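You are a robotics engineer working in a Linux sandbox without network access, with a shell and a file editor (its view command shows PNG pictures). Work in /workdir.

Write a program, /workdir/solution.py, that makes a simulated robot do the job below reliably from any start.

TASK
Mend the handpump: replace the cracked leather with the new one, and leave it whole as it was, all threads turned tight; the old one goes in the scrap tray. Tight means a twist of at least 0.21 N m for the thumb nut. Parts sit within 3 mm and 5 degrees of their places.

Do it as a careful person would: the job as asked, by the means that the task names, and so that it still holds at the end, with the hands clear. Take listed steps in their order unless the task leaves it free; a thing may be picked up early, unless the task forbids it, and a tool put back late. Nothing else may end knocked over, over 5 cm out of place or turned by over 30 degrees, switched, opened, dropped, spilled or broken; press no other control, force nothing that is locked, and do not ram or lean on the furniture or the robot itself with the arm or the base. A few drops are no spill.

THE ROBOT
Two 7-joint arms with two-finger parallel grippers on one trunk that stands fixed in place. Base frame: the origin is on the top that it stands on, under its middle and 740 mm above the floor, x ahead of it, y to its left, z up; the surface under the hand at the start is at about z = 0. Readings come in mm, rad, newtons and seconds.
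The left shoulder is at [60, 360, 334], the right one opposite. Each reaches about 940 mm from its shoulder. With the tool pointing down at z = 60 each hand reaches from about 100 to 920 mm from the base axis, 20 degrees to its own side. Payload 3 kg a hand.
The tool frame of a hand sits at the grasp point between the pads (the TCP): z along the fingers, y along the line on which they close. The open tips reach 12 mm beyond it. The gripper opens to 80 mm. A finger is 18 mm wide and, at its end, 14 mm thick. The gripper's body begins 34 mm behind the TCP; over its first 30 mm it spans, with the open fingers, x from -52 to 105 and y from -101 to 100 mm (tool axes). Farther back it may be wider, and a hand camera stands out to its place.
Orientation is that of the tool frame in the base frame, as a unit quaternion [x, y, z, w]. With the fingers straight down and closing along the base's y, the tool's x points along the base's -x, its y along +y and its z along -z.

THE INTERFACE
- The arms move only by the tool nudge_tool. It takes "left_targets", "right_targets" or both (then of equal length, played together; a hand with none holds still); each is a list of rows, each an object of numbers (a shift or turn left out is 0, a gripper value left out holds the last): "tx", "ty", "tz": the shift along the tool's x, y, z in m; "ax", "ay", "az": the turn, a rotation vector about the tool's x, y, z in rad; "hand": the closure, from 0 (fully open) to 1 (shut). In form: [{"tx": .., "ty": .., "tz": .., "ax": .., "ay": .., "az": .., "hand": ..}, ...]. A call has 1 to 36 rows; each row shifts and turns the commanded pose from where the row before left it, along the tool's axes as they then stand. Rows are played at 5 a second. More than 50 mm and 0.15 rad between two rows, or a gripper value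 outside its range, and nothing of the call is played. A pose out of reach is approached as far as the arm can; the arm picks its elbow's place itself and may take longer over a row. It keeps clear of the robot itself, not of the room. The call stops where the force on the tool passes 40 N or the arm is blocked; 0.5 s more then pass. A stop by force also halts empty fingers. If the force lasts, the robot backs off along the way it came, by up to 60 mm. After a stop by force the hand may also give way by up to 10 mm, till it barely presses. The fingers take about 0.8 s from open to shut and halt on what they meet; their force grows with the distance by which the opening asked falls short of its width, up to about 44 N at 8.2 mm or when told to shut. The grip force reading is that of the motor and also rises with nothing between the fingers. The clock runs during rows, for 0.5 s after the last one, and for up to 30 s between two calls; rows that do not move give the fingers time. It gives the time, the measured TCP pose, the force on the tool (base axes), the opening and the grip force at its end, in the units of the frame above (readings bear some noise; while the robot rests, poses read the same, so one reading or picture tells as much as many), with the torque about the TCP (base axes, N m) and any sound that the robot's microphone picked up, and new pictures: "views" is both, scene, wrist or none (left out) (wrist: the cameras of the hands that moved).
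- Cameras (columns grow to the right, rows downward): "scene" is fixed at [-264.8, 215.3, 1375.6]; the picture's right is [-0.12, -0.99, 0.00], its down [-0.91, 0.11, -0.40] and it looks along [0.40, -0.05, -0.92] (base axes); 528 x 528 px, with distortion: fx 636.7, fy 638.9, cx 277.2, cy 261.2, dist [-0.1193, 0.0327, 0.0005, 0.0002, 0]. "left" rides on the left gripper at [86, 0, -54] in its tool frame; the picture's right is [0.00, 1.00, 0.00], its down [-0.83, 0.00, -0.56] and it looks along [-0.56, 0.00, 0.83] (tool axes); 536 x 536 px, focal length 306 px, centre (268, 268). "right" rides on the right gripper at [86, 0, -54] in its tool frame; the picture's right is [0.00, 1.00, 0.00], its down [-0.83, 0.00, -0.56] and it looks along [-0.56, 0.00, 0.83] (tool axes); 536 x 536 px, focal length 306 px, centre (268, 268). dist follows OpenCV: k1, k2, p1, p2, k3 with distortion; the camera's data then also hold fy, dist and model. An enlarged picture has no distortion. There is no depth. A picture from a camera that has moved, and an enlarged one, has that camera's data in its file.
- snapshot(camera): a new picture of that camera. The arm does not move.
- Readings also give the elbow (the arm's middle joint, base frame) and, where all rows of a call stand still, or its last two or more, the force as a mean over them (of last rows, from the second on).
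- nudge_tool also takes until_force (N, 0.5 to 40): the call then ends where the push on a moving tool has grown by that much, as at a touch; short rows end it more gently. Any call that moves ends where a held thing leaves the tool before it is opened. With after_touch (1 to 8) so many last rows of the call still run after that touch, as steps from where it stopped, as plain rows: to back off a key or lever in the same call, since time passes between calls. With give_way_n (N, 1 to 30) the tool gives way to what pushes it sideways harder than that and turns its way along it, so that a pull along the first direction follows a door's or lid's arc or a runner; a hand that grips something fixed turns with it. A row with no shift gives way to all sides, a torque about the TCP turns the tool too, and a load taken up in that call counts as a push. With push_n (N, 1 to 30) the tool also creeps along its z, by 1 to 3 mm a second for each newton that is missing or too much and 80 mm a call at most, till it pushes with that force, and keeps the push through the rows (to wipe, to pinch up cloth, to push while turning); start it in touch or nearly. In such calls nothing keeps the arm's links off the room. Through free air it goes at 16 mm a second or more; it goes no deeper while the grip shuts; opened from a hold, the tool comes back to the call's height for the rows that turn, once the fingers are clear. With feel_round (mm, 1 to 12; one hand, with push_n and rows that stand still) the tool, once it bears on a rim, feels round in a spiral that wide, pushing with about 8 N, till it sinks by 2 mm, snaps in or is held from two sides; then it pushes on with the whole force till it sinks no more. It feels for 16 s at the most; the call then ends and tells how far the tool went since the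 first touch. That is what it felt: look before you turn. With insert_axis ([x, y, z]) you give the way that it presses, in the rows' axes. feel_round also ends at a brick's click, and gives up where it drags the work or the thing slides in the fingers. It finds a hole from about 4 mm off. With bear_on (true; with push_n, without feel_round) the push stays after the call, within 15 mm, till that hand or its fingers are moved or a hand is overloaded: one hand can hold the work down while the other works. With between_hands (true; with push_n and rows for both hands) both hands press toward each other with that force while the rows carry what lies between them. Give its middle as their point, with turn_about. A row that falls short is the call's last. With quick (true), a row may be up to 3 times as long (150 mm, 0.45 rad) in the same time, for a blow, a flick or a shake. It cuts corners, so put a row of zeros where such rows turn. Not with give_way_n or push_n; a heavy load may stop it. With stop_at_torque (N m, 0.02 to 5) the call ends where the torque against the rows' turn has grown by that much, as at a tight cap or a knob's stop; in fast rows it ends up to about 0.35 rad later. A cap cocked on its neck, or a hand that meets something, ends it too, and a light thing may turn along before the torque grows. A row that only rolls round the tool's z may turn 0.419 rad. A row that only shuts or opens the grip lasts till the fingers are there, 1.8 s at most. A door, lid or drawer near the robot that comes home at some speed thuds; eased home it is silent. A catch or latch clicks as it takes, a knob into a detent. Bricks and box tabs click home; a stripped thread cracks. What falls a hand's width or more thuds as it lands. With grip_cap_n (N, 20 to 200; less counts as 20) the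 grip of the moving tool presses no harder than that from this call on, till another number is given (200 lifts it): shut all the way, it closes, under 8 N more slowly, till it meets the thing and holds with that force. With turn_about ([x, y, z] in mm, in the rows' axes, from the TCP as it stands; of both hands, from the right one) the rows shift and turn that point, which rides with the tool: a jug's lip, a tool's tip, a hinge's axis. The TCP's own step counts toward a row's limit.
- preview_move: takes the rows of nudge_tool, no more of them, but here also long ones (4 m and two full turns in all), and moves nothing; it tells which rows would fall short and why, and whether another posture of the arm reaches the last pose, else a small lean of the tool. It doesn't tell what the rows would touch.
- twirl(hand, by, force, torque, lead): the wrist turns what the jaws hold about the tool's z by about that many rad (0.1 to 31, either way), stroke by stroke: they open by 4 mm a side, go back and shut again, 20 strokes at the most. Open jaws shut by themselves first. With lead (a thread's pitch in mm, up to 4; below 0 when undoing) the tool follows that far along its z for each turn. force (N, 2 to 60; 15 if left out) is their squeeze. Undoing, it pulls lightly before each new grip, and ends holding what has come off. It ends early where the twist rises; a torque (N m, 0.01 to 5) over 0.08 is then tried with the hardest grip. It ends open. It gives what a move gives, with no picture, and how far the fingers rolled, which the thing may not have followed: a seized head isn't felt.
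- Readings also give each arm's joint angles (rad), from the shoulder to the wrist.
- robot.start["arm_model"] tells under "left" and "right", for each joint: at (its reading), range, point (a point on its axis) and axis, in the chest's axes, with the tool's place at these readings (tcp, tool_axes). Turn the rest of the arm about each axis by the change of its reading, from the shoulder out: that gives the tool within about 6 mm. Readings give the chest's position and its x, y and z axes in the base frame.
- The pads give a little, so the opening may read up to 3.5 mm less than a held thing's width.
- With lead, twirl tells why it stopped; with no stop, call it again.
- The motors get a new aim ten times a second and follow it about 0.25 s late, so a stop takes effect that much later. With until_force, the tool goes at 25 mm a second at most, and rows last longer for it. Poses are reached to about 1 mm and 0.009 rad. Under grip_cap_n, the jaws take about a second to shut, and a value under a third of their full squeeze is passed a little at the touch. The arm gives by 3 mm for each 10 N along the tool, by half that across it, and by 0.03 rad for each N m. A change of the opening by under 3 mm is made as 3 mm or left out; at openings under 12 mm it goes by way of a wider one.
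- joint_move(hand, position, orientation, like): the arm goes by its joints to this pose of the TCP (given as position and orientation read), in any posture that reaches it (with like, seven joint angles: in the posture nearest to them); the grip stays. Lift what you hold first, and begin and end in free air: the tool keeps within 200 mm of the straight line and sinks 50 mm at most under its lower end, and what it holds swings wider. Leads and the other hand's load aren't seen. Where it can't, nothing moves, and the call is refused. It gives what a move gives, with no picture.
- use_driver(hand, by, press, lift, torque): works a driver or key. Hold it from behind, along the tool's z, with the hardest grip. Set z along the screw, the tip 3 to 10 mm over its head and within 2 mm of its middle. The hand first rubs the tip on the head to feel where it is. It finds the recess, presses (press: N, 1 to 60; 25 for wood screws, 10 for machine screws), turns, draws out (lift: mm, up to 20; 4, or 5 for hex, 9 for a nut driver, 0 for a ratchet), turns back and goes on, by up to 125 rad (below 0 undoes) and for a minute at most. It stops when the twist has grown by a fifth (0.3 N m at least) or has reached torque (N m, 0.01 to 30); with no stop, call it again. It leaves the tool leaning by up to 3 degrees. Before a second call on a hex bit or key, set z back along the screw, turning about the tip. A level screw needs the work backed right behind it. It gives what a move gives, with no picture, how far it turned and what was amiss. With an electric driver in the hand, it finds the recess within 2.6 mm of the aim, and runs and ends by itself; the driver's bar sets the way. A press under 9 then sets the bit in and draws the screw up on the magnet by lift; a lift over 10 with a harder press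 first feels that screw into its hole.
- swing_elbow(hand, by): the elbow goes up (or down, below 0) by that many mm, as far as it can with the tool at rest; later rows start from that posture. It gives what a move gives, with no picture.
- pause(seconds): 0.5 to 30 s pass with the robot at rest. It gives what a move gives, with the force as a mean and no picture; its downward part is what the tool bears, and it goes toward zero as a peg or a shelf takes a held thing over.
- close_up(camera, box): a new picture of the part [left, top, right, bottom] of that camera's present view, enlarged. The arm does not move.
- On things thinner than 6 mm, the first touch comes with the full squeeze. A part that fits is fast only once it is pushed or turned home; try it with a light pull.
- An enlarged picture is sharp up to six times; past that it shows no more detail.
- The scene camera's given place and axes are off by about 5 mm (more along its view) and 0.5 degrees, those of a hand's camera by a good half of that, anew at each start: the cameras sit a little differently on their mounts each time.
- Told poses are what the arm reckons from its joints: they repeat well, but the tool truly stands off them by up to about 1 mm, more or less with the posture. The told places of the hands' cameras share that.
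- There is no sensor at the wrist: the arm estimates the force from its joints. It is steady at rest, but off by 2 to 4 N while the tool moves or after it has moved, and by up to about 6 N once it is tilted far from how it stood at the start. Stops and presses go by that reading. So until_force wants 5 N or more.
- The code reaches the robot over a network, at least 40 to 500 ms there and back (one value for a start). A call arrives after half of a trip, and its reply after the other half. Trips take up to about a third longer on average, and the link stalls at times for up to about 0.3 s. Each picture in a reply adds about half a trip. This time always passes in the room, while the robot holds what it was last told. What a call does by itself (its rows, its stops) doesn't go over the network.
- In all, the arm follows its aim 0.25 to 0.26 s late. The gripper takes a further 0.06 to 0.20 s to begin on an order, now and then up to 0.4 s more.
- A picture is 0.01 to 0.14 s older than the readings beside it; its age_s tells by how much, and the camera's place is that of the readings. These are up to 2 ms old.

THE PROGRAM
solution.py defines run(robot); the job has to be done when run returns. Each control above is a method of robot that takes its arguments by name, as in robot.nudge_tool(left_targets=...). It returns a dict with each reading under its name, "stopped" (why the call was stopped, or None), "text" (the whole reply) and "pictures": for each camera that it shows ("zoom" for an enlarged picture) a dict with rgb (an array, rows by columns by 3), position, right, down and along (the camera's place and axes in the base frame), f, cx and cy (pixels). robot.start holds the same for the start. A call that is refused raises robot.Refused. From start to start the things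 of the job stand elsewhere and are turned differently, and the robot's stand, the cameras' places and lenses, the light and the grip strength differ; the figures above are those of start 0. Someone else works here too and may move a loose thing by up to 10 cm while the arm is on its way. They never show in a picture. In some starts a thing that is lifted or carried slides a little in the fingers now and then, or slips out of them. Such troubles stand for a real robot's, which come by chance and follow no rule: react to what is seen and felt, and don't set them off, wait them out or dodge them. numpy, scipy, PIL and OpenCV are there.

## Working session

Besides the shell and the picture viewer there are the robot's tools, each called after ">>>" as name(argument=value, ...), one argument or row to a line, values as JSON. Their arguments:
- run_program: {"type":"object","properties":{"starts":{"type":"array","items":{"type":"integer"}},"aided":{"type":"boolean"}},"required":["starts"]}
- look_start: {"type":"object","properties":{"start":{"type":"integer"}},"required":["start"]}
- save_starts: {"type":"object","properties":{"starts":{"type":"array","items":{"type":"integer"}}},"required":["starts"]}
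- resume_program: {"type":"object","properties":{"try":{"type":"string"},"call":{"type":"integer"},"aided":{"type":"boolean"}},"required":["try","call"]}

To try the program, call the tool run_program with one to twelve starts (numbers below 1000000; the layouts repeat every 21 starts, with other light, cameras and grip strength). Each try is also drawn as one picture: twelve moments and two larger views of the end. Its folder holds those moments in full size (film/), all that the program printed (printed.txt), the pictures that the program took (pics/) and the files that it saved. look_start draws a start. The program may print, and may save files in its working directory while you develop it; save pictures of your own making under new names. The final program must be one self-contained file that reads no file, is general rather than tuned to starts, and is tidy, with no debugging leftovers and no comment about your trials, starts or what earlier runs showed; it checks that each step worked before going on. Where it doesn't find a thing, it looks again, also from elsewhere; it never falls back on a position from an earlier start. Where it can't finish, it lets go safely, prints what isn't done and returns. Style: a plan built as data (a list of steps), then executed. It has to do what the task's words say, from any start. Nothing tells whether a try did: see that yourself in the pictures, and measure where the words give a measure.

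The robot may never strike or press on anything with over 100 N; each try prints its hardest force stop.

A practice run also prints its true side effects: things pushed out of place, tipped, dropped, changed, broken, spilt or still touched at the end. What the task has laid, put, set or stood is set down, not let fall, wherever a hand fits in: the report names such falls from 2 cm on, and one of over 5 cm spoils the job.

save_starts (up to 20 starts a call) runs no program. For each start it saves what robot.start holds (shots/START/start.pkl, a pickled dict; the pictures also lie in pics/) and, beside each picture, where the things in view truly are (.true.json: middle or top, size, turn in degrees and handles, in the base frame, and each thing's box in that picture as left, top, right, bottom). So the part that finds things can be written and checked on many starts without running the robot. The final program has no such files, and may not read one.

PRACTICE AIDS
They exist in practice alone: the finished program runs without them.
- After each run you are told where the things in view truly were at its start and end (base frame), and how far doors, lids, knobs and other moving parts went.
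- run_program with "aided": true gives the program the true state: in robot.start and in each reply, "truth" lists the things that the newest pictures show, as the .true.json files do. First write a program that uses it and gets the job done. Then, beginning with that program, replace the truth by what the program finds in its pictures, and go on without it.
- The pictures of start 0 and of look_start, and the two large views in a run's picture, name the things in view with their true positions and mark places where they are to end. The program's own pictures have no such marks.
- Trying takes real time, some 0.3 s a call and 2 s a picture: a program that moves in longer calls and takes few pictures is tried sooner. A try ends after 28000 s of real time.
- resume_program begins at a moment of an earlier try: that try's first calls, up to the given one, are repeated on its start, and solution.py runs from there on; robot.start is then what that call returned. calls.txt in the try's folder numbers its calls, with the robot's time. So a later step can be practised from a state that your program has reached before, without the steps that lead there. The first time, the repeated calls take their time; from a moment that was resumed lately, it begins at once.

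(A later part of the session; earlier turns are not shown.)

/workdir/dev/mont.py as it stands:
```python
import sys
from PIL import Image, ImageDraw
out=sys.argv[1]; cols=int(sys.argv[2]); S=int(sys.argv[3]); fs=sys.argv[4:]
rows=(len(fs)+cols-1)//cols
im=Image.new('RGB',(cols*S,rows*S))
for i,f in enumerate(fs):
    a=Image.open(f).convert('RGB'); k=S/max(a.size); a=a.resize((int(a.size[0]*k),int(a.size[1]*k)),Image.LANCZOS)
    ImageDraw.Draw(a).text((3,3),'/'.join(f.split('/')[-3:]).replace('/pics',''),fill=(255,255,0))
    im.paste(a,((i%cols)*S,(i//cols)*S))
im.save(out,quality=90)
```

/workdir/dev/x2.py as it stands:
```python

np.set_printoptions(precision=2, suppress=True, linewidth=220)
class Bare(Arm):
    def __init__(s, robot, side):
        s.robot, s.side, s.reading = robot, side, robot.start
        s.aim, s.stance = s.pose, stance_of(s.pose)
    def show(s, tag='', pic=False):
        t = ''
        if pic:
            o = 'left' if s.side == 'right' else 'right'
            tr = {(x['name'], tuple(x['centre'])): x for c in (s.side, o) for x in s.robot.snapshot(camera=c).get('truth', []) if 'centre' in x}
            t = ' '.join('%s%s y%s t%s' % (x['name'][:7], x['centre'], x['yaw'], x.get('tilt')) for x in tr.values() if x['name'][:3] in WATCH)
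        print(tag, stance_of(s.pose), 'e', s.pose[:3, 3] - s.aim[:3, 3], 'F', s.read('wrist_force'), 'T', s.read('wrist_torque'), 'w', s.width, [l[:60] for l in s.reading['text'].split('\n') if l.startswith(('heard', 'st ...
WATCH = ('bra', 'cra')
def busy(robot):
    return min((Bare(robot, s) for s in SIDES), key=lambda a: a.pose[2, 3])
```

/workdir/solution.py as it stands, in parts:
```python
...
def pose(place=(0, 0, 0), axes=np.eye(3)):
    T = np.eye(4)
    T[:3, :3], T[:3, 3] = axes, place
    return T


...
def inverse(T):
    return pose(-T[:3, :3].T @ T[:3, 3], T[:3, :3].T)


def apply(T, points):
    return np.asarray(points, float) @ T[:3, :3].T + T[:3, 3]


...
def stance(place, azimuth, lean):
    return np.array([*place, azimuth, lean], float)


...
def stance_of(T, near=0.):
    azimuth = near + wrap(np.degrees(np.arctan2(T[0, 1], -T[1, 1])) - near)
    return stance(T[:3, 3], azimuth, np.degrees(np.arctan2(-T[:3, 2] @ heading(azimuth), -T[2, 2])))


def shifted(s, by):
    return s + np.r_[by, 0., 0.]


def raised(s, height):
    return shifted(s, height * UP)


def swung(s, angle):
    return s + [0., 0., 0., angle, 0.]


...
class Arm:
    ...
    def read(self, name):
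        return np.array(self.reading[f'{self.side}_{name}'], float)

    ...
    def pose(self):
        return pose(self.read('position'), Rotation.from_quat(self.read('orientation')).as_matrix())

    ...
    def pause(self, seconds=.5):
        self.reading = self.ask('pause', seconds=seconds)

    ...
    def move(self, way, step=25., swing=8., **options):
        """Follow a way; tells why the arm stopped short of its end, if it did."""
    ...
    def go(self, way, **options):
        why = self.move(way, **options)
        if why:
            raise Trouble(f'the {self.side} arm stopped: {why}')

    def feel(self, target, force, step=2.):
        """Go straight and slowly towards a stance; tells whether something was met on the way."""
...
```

>>> resume_program(
  try="014_start1",
  call=149,
  aided=true,
)

```text
start 1: the program crashed; ended at 702 s after 83 calls; force stops 1, the hardest at 40 N; side effects: rp worn is still touched; picture: runs/017_start1/film.png
truly, at the start (base frame, mm): new leather middle [120.0, -231.0, 11.0], turned -6.0 degrees; brass pump middle [197.0, -70.0, 156.0], turned -90.0 degrees; thumb nut middle [186.0, -8.0, 89.0], turned -90.0 degrees; thumb nut middle [186.0, -132.0, 89.0], turned -90.0 degrees; cracked leather middle [186.0, -70.0, 81.0], turned -90.0 degrees; scrap top [185.0, 143.0, 4.0], turned -94.0 degrees; pump leaflet middle [518.0, -236.0, 133.0], turned -86.0 degrees
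truly, at the end (base frame, mm): new leather middle [120.0, -231.0, 11.0], turned -6.0 degrees; brass pump middle [431.0, 155.0, 82.0], turned -60.0 degrees; thumb nut middle [330.0, 0.0, 11.0], turned -80.0 degrees; thumb nut middle [331.0, -241.0, 11.0], turned -101.0 degrees; cracked leather middle [187.0, -70.0, 81.0], turned -90.0 degrees; scrap top [185.0, 143.0, 4.0], turned -94.0 degrees; scrap tray middle [185.0, 143.0, 16.0], turned -94.0 degrees; pump leaflet middle [518.0, -236.0, 133.0], turned -86.0 degrees
8 -2.5/-6 [ 185.    -69.9    97.5  -179.08  -14.7 ] e [-0.53  0.21 -2.49] F [ 1.3 -1.1 -6.1] T [-0.02  0.14 -0.29] w 20.7 [] cracked[186.0, -71.0, 87.0] y-90.0 t0 cracked[186.0, -71.0, 88.0] y-90.0 t0
(0.8, 0, 0) shut e [-0.5  0.1  0.1] [-0.6 -1.   0.8] [-0.19  0.14 -0.13] 20.7
   -2.4/-11 -2.8/-24 -3.4/-20 -3.5/-4 [ 186.5   -70.2    96.5  -179.06  -14.82] e [-0.65 -0.12 -3.52] F [-1.1 -4.9 -3.8] T [ 0.32  0.16 -0.46] w 20.7 [] cracked[186.0, -70.0, 87.0] y-90.0 t0
az8 shut e [-0.5  0.1  0.2] [-1.9 -1.4 -0.6] [ 0.02 -0.28 -0.18] 20.7
   -2.3/-10 -2.6/-14 -3.9/-24 -3.8/-6 [ 185.4   -70.2    96.2  -171.08  -14.87] e [-0.87 -0.09 -3.79] F [-1.5 -2.4 -5.5] T [ 0.02 -0.19 -0.33] w 20.7 [] cracked[186.0, -70.0, 86.0] y-90.0 t0 cracked[186.0, -70.0, 87.0] y-90.0 t0
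az15 shut e [-0.5  0.2  0. ] [ 0.5 -3.8 -0.7] [ 0.23  0.11 -0.27] 20.7
   -2.2/-24 -2.7/-17 0.2/-3 0.0/-2 [ 186.2   -70.1   100.   -164.1   -14.87] e [-0.13 -0.01  0.04] F [-0.6 -1.9 -2.3] T [ 0.26 -0.04 -0.23] w 21.1 [] cracked[187.0, -70.0, 92.0] y-90.0 t0 cracked[186.0, -70.0, 92.0] y-90.0 t0
az-15 shut e [ 0.2 -0.1  0.4] [-1.4  0.   0.6] [ 0.12 -0.13 -0.21] 20.7
   -2.1/-18 -2.7/-15 -3.1/-3 -2.9/-4 [185.8  -70.1   97.1  165.88 -15.04] e [-0.53 -0.   -2.86] F [-0.3 -7.1 -3.5] T [ 0.16 -0.06 -0.31] w 20.7 [] cracked[186.0, -70.0, 87.0] y-90.0 t0
lean0 shut e [0.3 0.  0.4] [ 1.3 -1.2  1.2] [ 0.18 -0.2  -0.09] 20.7
   -1.5/-15 -1.2/-15 -2.4/-7 -2.2/-16 [ 185.6   -70.1    97.8  -179.2     0.23] e [-0.69  0.   -2.22] F [  2.7   4.2 -15.8] T [ 0.38 -0.07 -0.22] w 20.3 [] cracked[186.0, -70.0, 86.0] y-90.0 t0
Traceback (most recent call last):
  File "solution.py", line 888, in run
    trial('low', g + [0,0,-3,0,15])
    ~~~~~^^^^^^^^^^^^^^^^^^^^^^^^^^
  File "solution.py", line 876, in trial
    a.go([44., raised(s, 0), s, 0., 0., s, s], **k); F0 = a.read('wrist_force'); print(tag, 'shut e', a.pose[:3,3]-s[:3], F0, a.read('wrist_torque'), a.width)
    ~~~~^^^^^^^^^^^^^^^^^^^^^^^^^^^^^^^^^^^^^^^^^^^
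  File "solution.py", line 801, in go
    raise Trouble(f'the {self.side} arm stopped: {why}')
<run_path>.Trouble: the right arm stopped: stopped in row 3 (right hand): the force on the tool passed its limit at 40 N (the readings are from after the stop); the commanded pose is now the measured one
```

```bash
cd /workdir && head -9 runs/017_start1/printed.txt | cut -c1-220; ls runs/017_start1/pics | tail -3; ls runs/017_start1/film; python3 dev/mont.py dev/v.jpg 3 640 $(ls runs/017_start1/pics/*_right.png | tail -6)
```

```text
same shut e [ 0.1 -0.2  0.2] [ 0.9 -0.7 -0.7] [ 0.01 -0.02 -0.18] 20.7
   -1.9/-7 -3.0/-4 -2.9/-18 -2.7/-6 [ 185.7   -70.1    97.3  -179.19  -15.06] e [-0.56  0.   -2.71] F [ 2.2 -2.2 -5.9] T [-0.13  0.08 -0.31] w 20.7 [] cracked[186.0, -70.0, 87.0] y-90.0 t0 cracked[186.0, -70.0, 88.0] y-9
(0, -0.8, 0) shut e [0.4 0.7 0.7] [0.3 2.3 2.3] [ 0.08  0.11 -0.36] 20.7
   -1.8/-5 -2.9/-15 -1.9/-8 -3.0/-5 [ 186.3   -70.1    97.   -179.19  -14.93] e [-0.04  0.8  -2.95] F [-0.2  4.1 -5.3] T [ 0.16 -0.07 -0.51] w 20.7 [] cracked[186.0, -70.0, 87.0] y-90.0 t0 cracked[186.0, -71.0, 87.0] y-9
(0, 0.8, 0) shut e [ 0.3 -0.9  0.4] [ 0.4 -4.4  0.4] [ 0.46  0.08 -0.29] 20.7
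   -1.9/-10 -3.1/-4 -3.3/-4 -3.6/-5 [ 185.5   -70.     96.4  -179.05  -15.06] e [-0.84 -0.7  -3.55] F [-0.9 -4.7 -5. ] T [-0.03  0.16 -0.34] w 20.7 [] cracked[186.0, -70.0, 87.0] y-90.0 t0
(-0.8, 0, 0) shut e [0.5 0.  0.2] [0.3 1.4 1.3] [-0.05 -0.05 -0.07] 20.7
   -1.7/-2 -3.0/-9 -2.1/-18 -2.5/-6 [ 185.    -69.9    97.5  -179.08  -14.7 ] e [-0.53  0.21 -2.49] F [ 1.3 -1.1 -6.1] T [-0.02  0.14 -0.29] w 20.7 [] cracked[186.0, -71.0, 87.0] y-90.0 t0 cracked[186.0, -71.0, 88.0] y-9
(0.8, 0, 0) shut e [-0.5  0.1  0.1] [-0.6 -1.   0.8] [-0.19  0.14 -0.13] 20.7
276_right.png
277_left.json
277_left.png
00_575s.png
01_575s.png
02_606s.png
03_606s.png
04_606s.png
05_638s.png
06_638s.png
07_672s.png
08_672s.png
09_672s.png
10_702s.png
11_702s.png
```

View /workdir/dev/v.jpg

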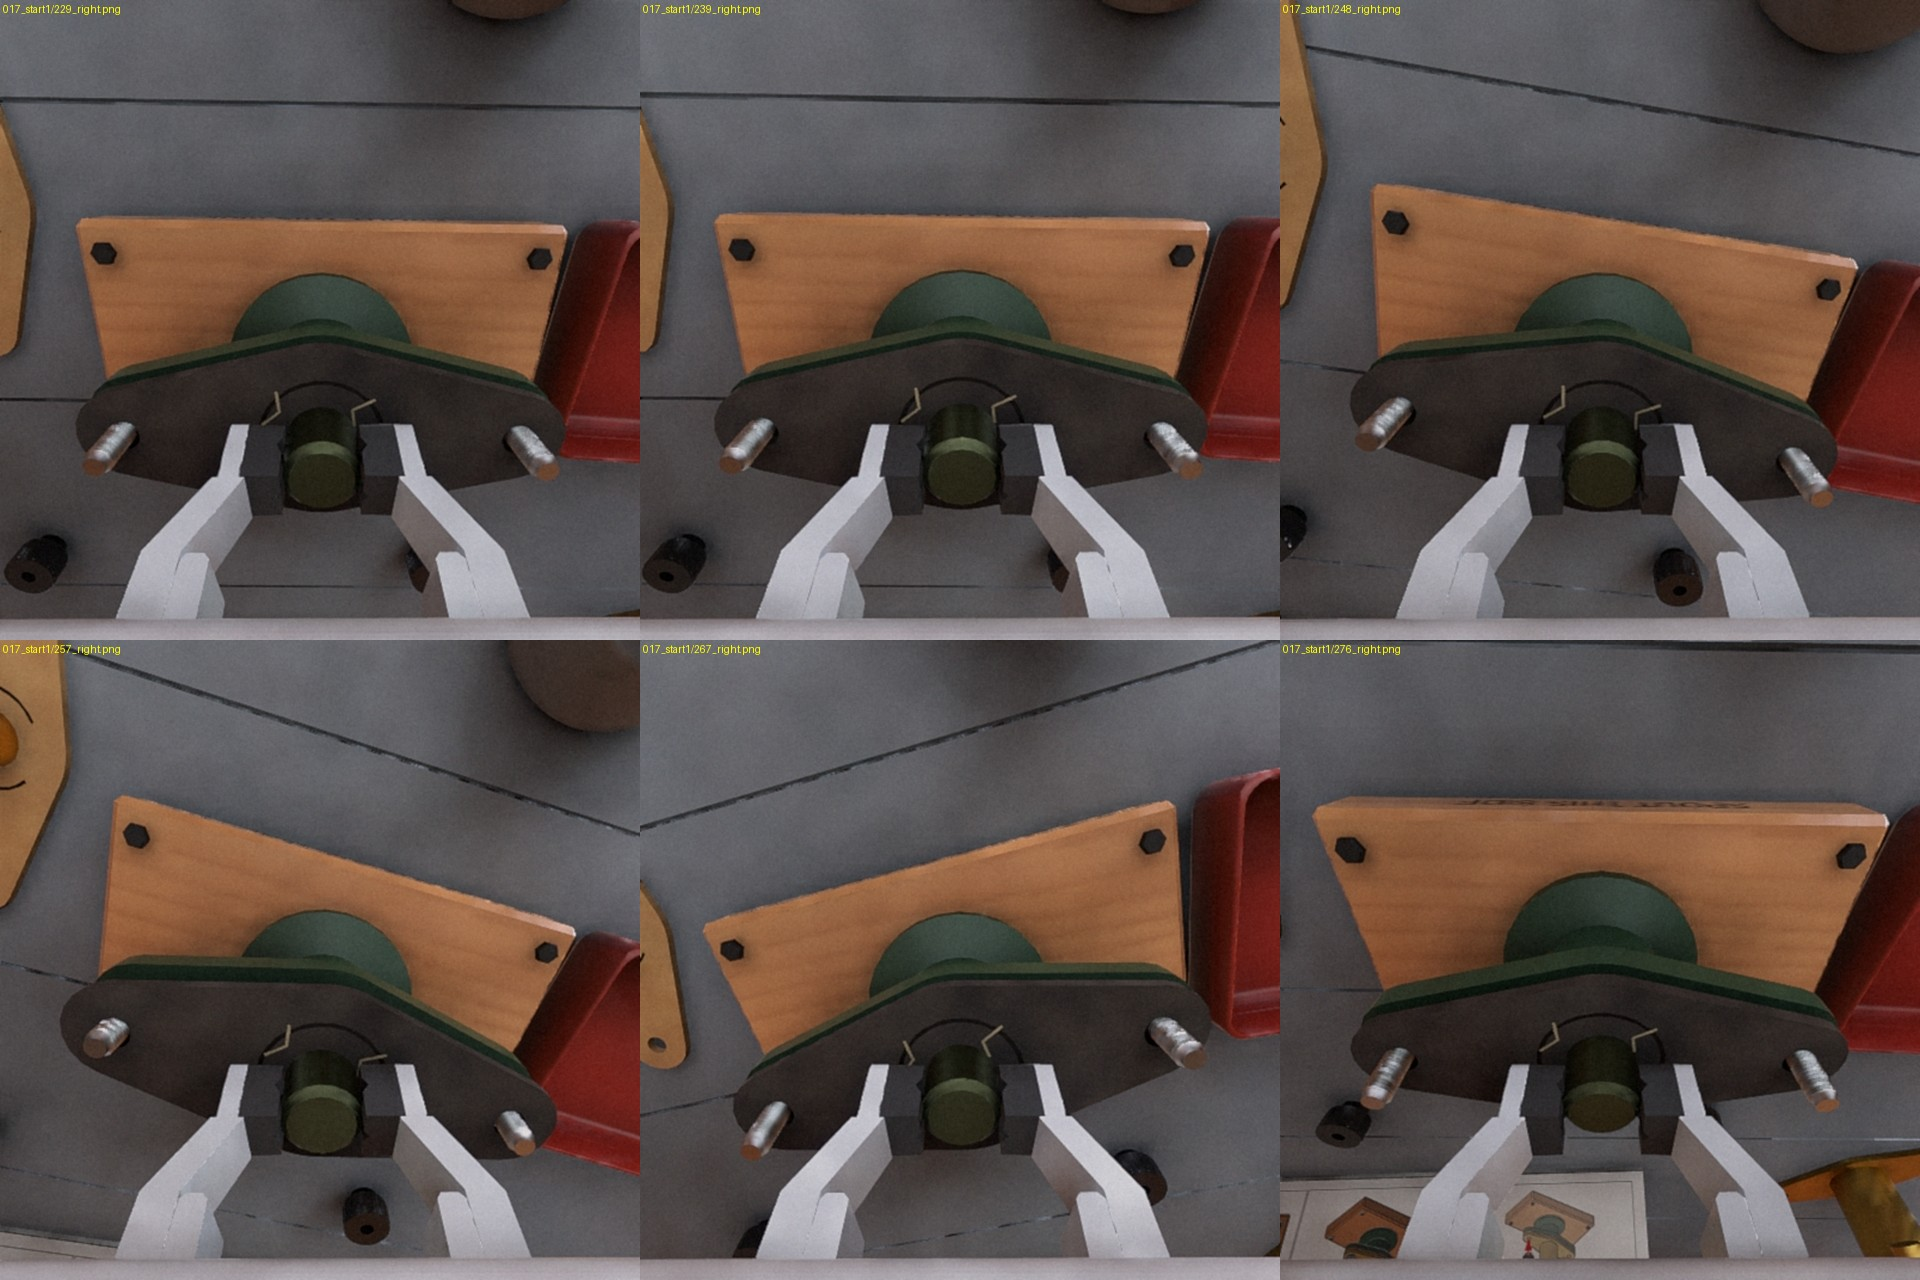

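```bash
cd /workdir && cat > dev/x3.py <<'EOF'
WATCH=('cra',)
def run(robot):
    a = busy(robot); a.pause(); g = stance((186.3,-70.1,88.5),-179.4,0)
    a.mount = pose((86,0,-54),np.array([[0,1,0],[-.827,0,-.562],[-.562,0,.827]]).T)
    def zoom():
        for y in (-62,62):
            x, yy, d = apply(inverse(a.pose @ a.mount), (186,-70+y,84)); u, v = int(268+306*x/d), int(268+306*yy/d)
            u = min(max(u,45),490); robot.close_up(camera=a.side, box=[u-45,v-45,u+45,v+45])
    def trial(tag, s, yaw=0, hs=(3,6,9,12), pic=False, **k):
        a.go([44., raised(s, 1), raised(s, 1), s, 0., 0., s, s], **k); F0 = a.read('wrist_force'); T0=a.read('wrist_torque')
        s = swung(s, yaw); a.go([s, s, s]); print(tag, F0, T0, '->', a.read('wrist_force'), a.read('wrist_torque'), a.width)
        out = []
        for h in hs:
            t = raised(s, h); a.move([t, t, t], step=3.); out.append('%.1f/%.0f/%.2f' % (a.pose[2,3]-t[2], a.read('wrist_force')[2], a.read('wrist_torque')[2]))
            if h == 9 and pic: zoom()
        a.show('   ' + ' '.join(out), True)
        a.feel(raised(s, 1.5), 15., step=3.); a.go([44., 44.])
    a.go([raised(a.stance, 3), raised(g, 3)]); zoom()
    trial('+1', g, 1., pic=True)
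    trial('-1', g, -1., pic=True)
    trial('+2', g, 2.)
    trial('-2', g, -2.)
    trial('cap', g, grip_cap_n=20)
    trial('all', g, hs=(3,6,9,12,15,18,21,24,27,30,33), grip_cap_n=200)
EOF
cat src/[a-e]_*.py dev/x2.py dev/x3.py > solution.py
```

```text
(no output)
```

>>> resume_program(
  try="014_start1",
  call=149,
  aided=true,
)

```text
start 1: the program ran to its end; ended at 688 s after 75 calls; force stops 1, the hardest at 40 N; side effects: none; picture: runs/018_start1/film.png
truly, at the start (base frame, mm): new leather middle [120.0, -231.0, 11.0], turned -6.0 degrees; brass pump middle [197.0, -70.0, 156.0], turned -90.0 degrees; thumb nut middle [186.0, -8.0, 89.0], turned -90.0 degrees; thumb nut middle [186.0, -132.0, 89.0], turned -90.0 degrees; cracked leather middle [186.0, -70.0, 81.0], turned -90.0 degrees; scrap top [185.0, 143.0, 4.0], turned -94.0 degrees; pump leaflet middle [518.0, -236.0, 133.0], turned -86.0 degrees
truly, at the end (base frame, mm): new leather middle [120.0, -231.0, 11.0], turned -6.0 degrees; brass pump middle [431.0, 155.0, 82.0], turned -60.0 degrees; thumb nut middle [330.0, 0.0, 11.0], turned -80.0 degrees; thumb nut middle [331.0, -241.0, 11.0], turned -101.0 degrees; cracked leather middle [187.0, -70.0, 81.0], turned -90.0 degrees; scrap top [185.0, 143.0, 4.0], turned -94.0 degrees; scrap tray middle [185.0, 143.0, 16.0], turned -94.0 degrees; pump leaflet middle [518.0, -236.0, 133.0], turned -86.0 degrees
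+1 [-1.   2.2  2.1] [-0.32  0.17 -0.21] -> [ 0.5  1.9 -1.1] [-0.28  0.23 -0.46] 20.7
   -2.2/-7/-0.35 -2.3/-17/-0.33 -2.7/-23/-0.27 -2.1/-18/-0.31 [ 185.9   -70.     98.4  -178.05    0.  ] e [-0.43  0.1  -2.1 ] F [  2.3   4.7 -17.8] T [ 0.1  -0.07 -0.31] w 20.3 [] cracked[186.0, -70.0, 87.0] y-90.0 t0
-1 [-1.6 -1.1  2.8] [-0.11  0.03 -0.22] -> [ 1.6 -0.4  0.8] [-0.03  0.02  0.05] 20.7
   -1.5/-14/-0.25 -2.1/-2/-0.47 -1.6/-10/-0.59 -2.0/-2/-0.60 [186.   -70.1   98.5  179.77   0.  ] e [-0.3  0.  -2. ] F [-1.5 -3.3 -1.5] T [-0.29  0.06 -0.6 ] w 20.7 [] cracked[186.0, -70.0, 86.0] y-90.0 t0 cracked[186.0, -70.0, 87.0] y-90.0 t0
+2 [-2.1  1.5  3. ] [-0.21 -0.15 -0.2 ] -> [-1.7  0.9 -0.1] [ 0.1  -0.18 -0.18] 20.7
   0.1/-1/-0.28 -0.2/-1/-0.35 0.0/-1/-0.42 0.4/-2/-0.44 [ 186.5   -70.2   100.9  -177.25    0.  ] e [ 0.2 -0.1  0.4] F [ 0.6  0.2 -1.8] T [ 0.15  0.06 -0.44] w 21.1 [] cracked[186.0, -70.0, 93.0] y-90.0 t0
-2 [2.9 2.7 0.1] [-0.21  0.1  -0.11] -> [ 1.5  1.6 -0.1] [-0.19  0.14 -0.21] 20.7
   -1.7/-19/-0.23 -1.7/-23/-0.28 -2.6/-21/-0.19 -2.4/-19/-0.23 [186.1  -70.    98.1  178.85   0.  ] e [-0.2  0.1 -2.4] F [  2.4   5.8 -19. ] T [-0.03  0.03 -0.23] w 20.7 [] cracked[186.0, -70.0, 86.0] y-90.0 t0
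cap [-1.2  0.9  0.3] [-0.22  0.01 -0.13] -> [-2.  -0.1  2.6] [-0.22  0.04 -0.09] 21.1
   -0.6/-6/-0.23 -1.1/-3/-0.35 0.3/-2/-0.37 -0.1/-12/-0.29 [ 186.5   -70.1   100.4  -179.2     0.11] e [ 0.2  0.  -0.1] F [  2.3   4.5 -12. ] T [-0.09  0.09 -0.29] w 20.7 [] cracked[186.0, -70.0, 88.0] y-90.0 t0 cracked[186.0, -70.0, 89.0] y-90.0 t0
all [ 2.3  0.8 -0.7] [ 0.23  0.12 -0.13] -> [0.8 0.1 1.3] [ 0.41  0.08 -0.16] 20.7
   -1.1/-10/-0.40 -2.0/-20/-0.30 -2.1/-21/-0.59 -1.9/-20/-0.46 -1.7/-16/-0.39 -1.7/-12/-0.48 -2.3/-12/-0.44 -2.2/-4/-0.44 -1.7/-4/-0.51 -2.9/-5/-0.49 1.1/-2/-0.35 [ 186.9   -69.6   122.6  -179.2     0.23] e [0. 0. 0.] F [-0.5 -1.4 -2.5] T [ 0.33 -0.29 -0.35] w 0.0 ['stopped in row 3 (right hand): the held thing left the tool;'] cracked[187.0, -70.0, 81.0] y-90.0 t0
```

```bash
cd /workdir; cut -c1-260 runs/018_start1/printed.txt | head -5; python3 dev/mont.py dev/v.jpg 6 320 $(ls runs/018_start1/pics/*_zoom.png | tail -6)
```

```text
+1 [-1.   2.2  2.1] [-0.32  0.17 -0.21] -> [ 0.5  1.9 -1.1] [-0.28  0.23 -0.46] 20.7
   -2.2/-7/-0.35 -2.3/-17/-0.33 -2.7/-23/-0.27 -2.1/-18/-0.31 [ 185.9   -70.     98.4  -178.05    0.  ] e [-0.43  0.1  -2.1 ] F [  2.3   4.7 -17.8] T [ 0.1  -0.07 -0.31] w 20.3 [] cracked[186.0, -70.0, 87.0] y-90.0 t0
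-1 [-1.6 -1.1  2.8] [-0.11  0.03 -0.22] -> [ 1.6 -0.4  0.8] [-0.03  0.02  0.05] 20.7
   -1.5/-14/-0.25 -2.1/-2/-0.47 -1.6/-10/-0.59 -2.0/-2/-0.60 [186.   -70.1   98.5  179.77   0.  ] e [-0.3  0.  -2. ] F [-1.5 -3.3 -1.5] T [-0.29  0.06 -0.6 ] w 20.7 [] cracked[186.0, -70.0, 86.0] y-90.0 t0 cracked[186.0, -70.0, 87.0] y-90.0 t0
+2 [-2.1  1.5  3. ] [-0.21 -0.15 -0.2 ] -> [-1.7  0.9 -0.1] [ 0.1  -0.18 -0.18] 20.7
```

View /workdir/dev/v.jpg

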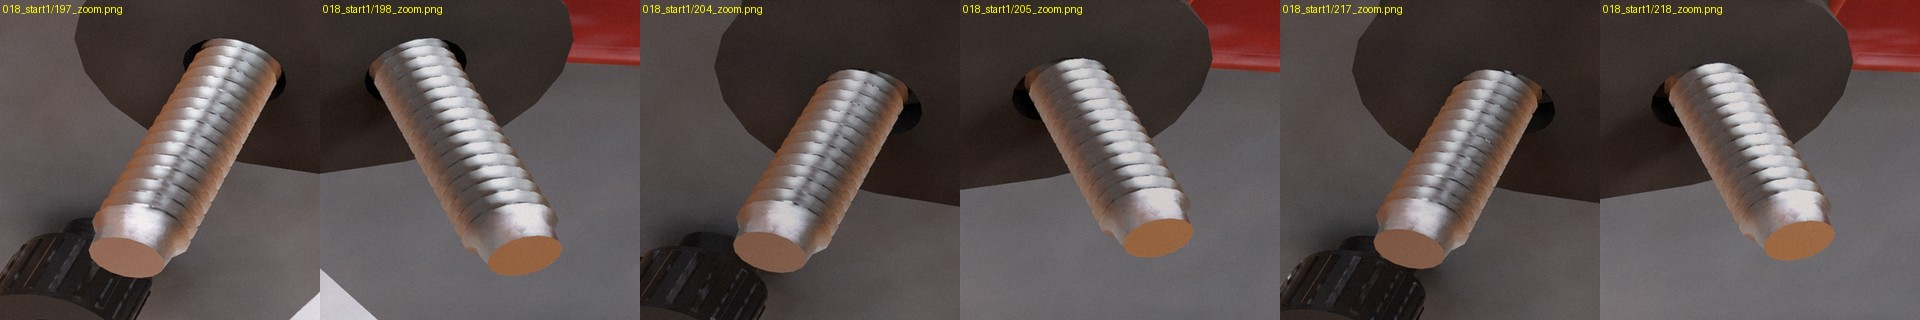

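```bash
cd /workdir && cat > dev/x3.py <<'EOF'
WATCH=('cra',)
def run(robot):
    a = busy(robot); a.pause(); g = stance((186.3,-70.1,88.5),-179.4,0)
    def trial(tag, s, after=(0,0,0,0,0), hs=(3,6,9,12), pic=False, step=3., **k):
        a.go([44., raised(s, 1), raised(s, 1), s, 0., 0.]); s = s + after
        out = []
        for h in hs:
            t = raised(s, h); a.move([t, t, t], step=step, **k); out.append('%.1f/%.0f/%.2f' % (a.pose[2,3]-t[2], a.read('wrist_force')[2], a.read('wrist_torque')[2]))
        if pic:
            for i in range(4): a.pause(1); print('   hold', a.pose[:3,3], a.read('wrist_force'))
        a.show(tag + '   ' + ' '.join(out), True)
        if k: a.aim, a.stance = a.pose, stance_of(a.pose, s[3])
        a.feel(raised(s, 3), 15., step=3.); a.go([44., 44.])
    a.go([raised(a.stance, 3), raised(g, 3)])
    trial('x-1', g, (-1.2,0,0,0,0), pic=True)
    trial('x+1', g, (1.2,0,0,0,0))
    trial('x-2', g, (-2.2,0,0,0,0))
    trial('pre+3', shifted(g,(3,0,0)))
    trial('pre-3', shifted(g,(-3,0,0)))
    trial('give', g, give_way_n=1)
    trial('fast', g, hs=(14,), step=14.)
    for az in (45, 90, 90):
        a.go([raised(a.stance, 20), raised(swung(g, az), 20)])
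        trial('az%d' % az, swung(g, az))
EOF
cat src/[a-e]_*.py dev/x2.py dev/x3.py > solution.py
```

```text
(no output)
```

>>> resume_program(
  try="014_start1",
  call=149,
  aided=true,
)

```text
start 1: the program ran to its end; ended at 720 s after 96 calls; force stops 1, the hardest at 46 N; side effects: none; picture: runs/019_start1/film.png
truly, at the start (base frame, mm): new leather middle [120.0, -231.0, 11.0], turned -6.0 degrees; brass pump middle [197.0, -70.0, 156.0], turned -90.0 degrees; thumb nut middle [186.0, -8.0, 89.0], turned -90.0 degrees; thumb nut middle [186.0, -132.0, 89.0], turned -90.0 degrees; cracked leather middle [186.0, -70.0, 81.0], turned -90.0 degrees; scrap top [185.0, 143.0, 4.0], turned -94.0 degrees; pump leaflet middle [518.0, -236.0, 133.0], turned -86.0 degrees
truly, at the end (base frame, mm): new leather middle [120.0, -231.0, 11.0], turned -6.0 degrees; brass pump middle [431.0, 155.0, 82.0], turned -60.0 degrees; thumb nut middle [330.0, 0.0, 11.0], turned -80.0 degrees; thumb nut middle [331.0, -241.0, 11.0], turned -101.0 degrees; cracked leather middle [185.0, -71.0, 81.0], turned -90.0 degrees; scrap top [185.0, 143.0, 4.0], turned -94.0 degrees; scrap tray middle [185.0, 143.0, 16.0], turned -94.0 degrees; pump leaflet middle [518.0, -236.0, 133.0], turned -86.0 degrees
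   hold [185.3 -70.3  99.9] [-3.7 -1.7 -1.2]
   hold [185.4 -70.2 100.3] [-1.  -0.5 -2.4]
   hold [185.3 -70.1 100.6] [-1.   0.7 -4.3]
   hold [185.4 -70.1 100.7] [-2.1 -0.5  0.4]
x-1   -2.0/-24/-0.44 -2.3/-14/-0.52 -2.9/-5/-0.37 -2.1/-2/-0.61 [ 185.4   -70.1   100.7  -179.31   -0.11] e [0.27 0.01 0.2 ] F [-2.1 -0.5  0.4] T [-0.03 -0.18 -0.4 ] w 20.3 [] cracked[186.0, -70.0, 88.0] y-90.0 t0
x+1   -1.1/-9/-0.33 -1.3/-18/-0.41 -2.0/-22/-0.33 -2.6/-16/-0.51 [ 187.1   -70.5    97.9  -179.31   -0.11] e [-0.4  -0.43 -2.6 ] F [  1.1   3.4 -16.3] T [ 0.19  0.01 -0.51] w 20.7 [] cracked[186.0, -70.0, 87.0] y-90.0 t0
x-2   -0.7/-8/-0.25 -2.0/-20/-0.30 -2.0/-16/-0.37 -2.4/-23/-0.33 [ 183.9   -70.2    98.1  -179.31   -0.11] e [-0.2  -0.06 -2.4 ] F [  4.3   6.5 -23.3] T [ 0.28  0.21 -0.33] w 20.7 [] cracked[186.0, -70.0, 86.0] y-90.0 t0 cracked[186.0, -70.0, 87.0] y-90.0 t0
pre+3   -1.7/-21/-0.34 -1.9/-15/-0.42 -1.9/-23/-0.56 -2.1/-14/-0.45 [ 188.8   -70.1    98.4  -179.2     0.11] e [-0.5   0.05 -2.1 ] F [  0.9   4.8 -14.1] T [ 0.28  0.23 -0.45] w 20.3 [] cracked[186.0, -70.0, 86.0] y-90.0 t0
pre-3   -2.7/-16/-0.39 -2.4/-15/-0.43 -2.8/-26/-0.42 -1.7/-13/-0.59 [ 183.6   -70.3    98.8  -179.2    -0.11] e [ 0.3  -0.24 -1.7 ] F [ -0.8   1.6 -12.8] T [ 0.06 -0.01 -0.59] w 20.7 [] cracked[186.0, -70.0, 87.0] y-90.0 t0
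give   -3.3/11/-0.23 -6.2/5/-0.29 -9.9/3/-0.17 -12.4/0/-0.31 [ 187.9   -70.3    88.1  -179.39    1.39] e [0. 0. 0.] F [1.6 0.5 0. ] T [-0.04  0.12 -0.31] w 21.1 ['stopped in row 3 (right hand): the force on the tool passed '] cracked[186.0, -70.0, 81.0] y-90.0 t0
fast   -3.6/-21/-0.51 [ 185.7   -70.3    98.9  -179.54    0.69] e [-0.57 -0.23 -3.59] F [  4.    9.2 -20.7] T [ 0.01 -0.12 -0.51] w 20.7 [] cracked[186.0, -70.0, 84.0] y-90.0 t0 cracked[186.0, -70.0, 85.0] y-90.0 t0
az45   -1.4/-21/-0.02 -1.8/-10/-0.23 -2.2/-6/-0.25 -2.2/-21/-0.27 [ 185.7   -70.6    98.3  -134.72    0.77] e [-0.6 -0.5 -2.2] F [  2.5   5.7 -21. ] T [ 0.37 -0.12 -0.27] w 20.3 [] cracked[186.0, -70.0, 89.0] y-89.0 t0
az90   0.9/-2/-0.33 0.5/-1/-0.38 0.3/-2/-0.25 0.4/-1/-0.32 [185.8  -70.2  100.9  -89.68   0.4 ] e [-0.5 -0.1  0.4] F [-0.3 -0.4 -0.6] T [ 0.08  0.05 -0.32] w 18.7 [] cracked[186.0, -70.0, 93.0] y-89.0 t0
az90   0.2/-2/-0.27 0.2/-3/-0.29 0.1/-3/-0.31 0.4/-3/-0.35 [185.8  -70.   100.9  -89.68   0.24] e [-0.5  0.1  0.4] F [ 1.3  1.  -2.8] T [-0.15  0.03 -0.35] w 18.7 [] cracked[186.0, -71.0, 93.0] y-90.0 t0
```

```bash
cd /workdir; cut -c1-260 runs/019_start1/printed.txt | head -8
```

```text
   hold [185.3 -70.3  99.9] [-3.7 -1.7 -1.2]
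   hold [185.4 -70.2 100.3] [-1.  -0.5 -2.4]
   hold [185.3 -70.1 100.6] [-1.   0.7 -4.3]
   hold [185.4 -70.1 100.7] [-2.1 -0.5  0.4]
x-1   -2.0/-24/-0.44 -2.3/-14/-0.52 -2.9/-5/-0.37 -2.1/-2/-0.61 [ 185.4   -70.1   100.7  -179.31   -0.11] e [0.27 0.01 0.2 ] F [-2.1 -0.5  0.4] T [-0.03 -0.18 -0.4 ] w 20.3 [] cracked[186.0, -70.0, 88.0] y-90.0 t0
x+1   -1.1/-9/-0.33 -1.3/-18/-0.41 -2.0/-22/-0.33 -2.6/-16/-0.51 [ 187.1   -70.5    97.9  -179.31   -0.11] e [-0.4  -0.43 -2.6 ] F [  1.1   3.4 -16.3] T [ 0.19  0.01 -0.51] w 20.7 [] cracked[186.0, -70.0, 87.0] y-90.0 t0
x-2   -0.7/-8/-0.25 -2.0/-20/-0.30 -2.0/-16/-0.37 -2.4/-23/-0.33 [ 183.9   -70.2    98.1  -179.31   -0.11] e [-0.2  -0.06 -2.4 ] F [  4.3   6.5 -23.3] T [ 0.28  0.21 -0.33] w 20.7 [] cracked[186.0, -70.0, 86.0] y-90.0 t0 cracked[186.0, -70.0, 87.0] y-90.0 t0
pre+3   -1.7/-21/-0.34 -1.9/-15/-0.42 -1.9/-23/-0.56 -2.1/-14/-0.45 [ 188.8   -70.1    98.4  -179.2     0.11] e [-0.5   0.05 -2.1 ] F [  0.9   4.8 -14.1] T [ 0.28  0.23 -0.45] w 20.3 [] cracked[186.0, -70.0, 86.0] y-90.0 t0
```

```bash
cd /workdir && ls && wc -l src/*.py dev/*.py && cat src/a_*.py
```

```text
dev
pics
runs
shots
solution.py
src
start0
   172 src/a_geometry.py
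    74 src/b_edges.py
   168 src/c_vision.py
   149 src/d_things.py
   292 src/e_arms.py
   103 src/f_routes.py
   380 src/g_job.py
    10 dev/build.py
    15 dev/dims.py
    16 dev/exp1.py
    16 dev/exp2.py
    24 dev/exp3.py
    28 dev/exp4.py
    15 dev/exp5.py
    20 dev/exp6.py
     9 dev/exp7.py
    35 dev/fingercal.py
    40 dev/geo.py
   109 dev/harness.py
    85 dev/kin.py
    41 dev/lib0.py
    10 dev/mont.py
    23 dev/ortho.py
    27 dev/ov.py
     4 dev/pio.py
    48 dev/reach.py
    21 dev/rep.py
    20 dev/summ.py
    19 dev/t1.py
    11 dev/t2.py
    13 dev/t3.py
    13 dev/t4.py
    30 dev/t5.py
     9 dev/t6.py
     8 dev/t7.py
    12 dev/t8.py
    18 dev/t9.py
    31 dev/vis.py
    17 dev/x1.py
    16 dev/x2.py
    24 dev/x3.py
  2175 total
"""Mend the handpump.

Both thumb nuts are undone and laid on the bench, the pump is lifted off, the cracked leather goes
to the scrap tray and the new one onto the studs; then the pump and the nuts go back and the nuts
are turned tight.  Lengths are in mm and angles in degrees, except joint angles (rad).

A pose is a 4 x 4 matrix.  A stance is a pose of the tool whose jaws close level, written as
(x, y, z, azimuth, lean): the tool's x points to the azimuth, and the wrist leans that way.
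"""
import itertools
from collections import namedtuple

import cv2
import numpy as np
from scipy.spatial.transform import Rotation

UP = np.array([0., 0., 1.])
SIDES = ('left', 'right')


class Trouble(Exception):
    """An attempt did not work out."""


# ---------------------------------------------------------------------------------------- geometry

def unit(v):
    return np.asarray(v, float) / np.linalg.norm(v, axis=-1, keepdims=True)


def wrap(angle):
    return (angle + 180.) % 360. - 180.


def heading(angle):
    return np.array([np.cos(np.radians(angle)), np.sin(np.radians(angle)), 0.])


def turn(axis, angle):
    return Rotation.from_euler(axis, angle, degrees=True).as_matrix()


def pose(place=(0, 0, 0), axes=np.eye(3)):
    T = np.eye(4)
    T[:3, :3], T[:3, 3] = axes, place
    return T


def level(x, y, z, yaw=0.):
    return pose((x, y, z), turn('z', yaw))


def inverse(T):
    return pose(-T[:3, :3].T @ T[:3, 3], T[:3, :3].T)


def apply(T, points):
    return np.asarray(points, float) @ T[:3, :3].T + T[:3, 3]


def yaw_of(T):
    return np.degrees(np.arctan2(T[1, 0], T[0, 0]))


def tilt_of(T):
    return np.degrees(np.arccos(np.clip(T[2, 2], -1, 1)))


def apart(A, B):
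    """Distance and angle between two poses."""
    angle = Rotation.from_matrix(A[:3, :3].T @ B[:3, :3]).magnitude()
    return np.linalg.norm(A[:3, 3] - B[:3, 3]), np.degrees(angle)


def stance(place, azimuth, lean):
    return np.array([*place, azimuth, lean], float)


def tool_pose(s):
    """The pose of a stance, or the poses of many."""
    (ca, cl), (sa, sl) = np.cos(np.radians(s.T[3:])), np.sin(np.radians(s.T[3:]))
    zero = 0 * ca
    return np.array([[ca * cl, sa * cl, -sl, zero], [sa, -ca, zero, zero],
                     [-ca * sl, -sa * sl, -cl, zero], [*s.T[:3], zero + 1]]).T


def stance_of(T, near=0.):
    azimuth = near + wrap(np.degrees(np.arctan2(T[0, 1], -T[1, 1])) - near)
    return stance(T[:3, 3], azimuth, np.degrees(np.arctan2(-T[:3, 2] @ heading(azimuth), -T[2, 2])))


def shifted(s, by):
    return s + np.r_[by, 0., 0.]


def raised(s, height):
    return shifted(s, height * UP)


def swung(s, angle):
    return s + [0., 0., 0., angle, 0.]


def backed(s, distance):
    return shifted(s, -distance * tool_pose(s)[:3, 2])


def between(a, b, step, swing):
    """The stances after a up to b, at most `step` and `swing` apart; a and b may be many."""
    count = max(np.linalg.norm((b - a)[..., :3], axis=-1).max() / step,
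                np.linalg.norm((b - a)[..., 3:], axis=-1).max() / swing)
    return np.linspace(a, b, max(1, int(np.ceil(count - 1e-6))) + 1)[1:]


# A solid is a rectangle with round corners, drawn out along its z and swollen on all sides.
Solid = namedtuple('Solid', 'pose half corner swell')


def block(low, high, corner=0., axes=np.eye(3)):
    low, high = np.array(low, float), np.array(high, float)
    return Solid(pose((low + high) / 2, axes), (high - low) / 2, corner, 0.)


def post(x, y, radius, low, high):
    return block((x - radius, y - radius, low), (x + radius, y + radius, high), radius)


def rod(a, b, radius):
    a, b = np.array(a, float), np.array(b, float)
    axes = Rotation.align_vectors([unit(b - a)], [UP])[0].as_matrix()
    return Solid(pose((a + b) / 2, axes), np.array([radius, radius, np.linalg.norm(b - a) / 2]), radius, 0.)


def ball(centre, radius):
    return Solid(pose(centre), np.zeros(3), 0., radius)


def placed(T, solids, swell=0.):
    return [Solid(T @ s.pose, s.half, s.corner, s.swell + swell) for s in solids]


class Solids:
    """Distances from many points to the nearest of many solids."""

    def __init__(self, solids):
        poses = np.array([s.pose for s in solids], np.float32)
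        self.axes = poses[:, :3, :3].transpose(1, 2, 0).reshape(3, -1)
        self.shift = np.einsum('ki,kij->jk', poses[:, :3, 3], poses[:, :3, :3]).reshape(-1)
        self.corner = np.array([s.corner for s in solids], np.float32)
        self.swell = np.array([s.swell for s in solids], np.float32)
        self.core = np.array([s.half - [s.corner, s.corner, 0] for s in solids], np.float32).T

    def distance(self, points):
        local = points.reshape(-1, 3).astype(np.float32) @ self.axes - self.shift
        out = np.maximum(np.abs(local).reshape(len(local), 3, -1) - self.core, 0) ** 2
        side = np.maximum(np.sqrt(out[:, 0] + out[:, 1]) - self.corner, 0)
        return (np.sqrt(side ** 2 + out[:, 2]) - self.swell).min(1).reshape(points.shape[:-1])

    def hide(self, points, eye):
        """Which points lie behind a solid, seen from `eye`."""
        reach = np.linalg.norm(eye - points, axis=1)
        rays, gone = unit(eye - points), np.ones(len(points))
        hidden = np.zeros(len(points), bool)
        for _ in range(48):
            going = np.flatnonzero(~hidden & (gone < reach - 4))
            if not len(going):
                break
            free = self.distance(points[going] + gone[going, None] * rays[going])
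            hidden[going] = free <= 0
            gone[going] += np.maximum(free, 1.5 + gone[going] / 30)
        return hidden
```

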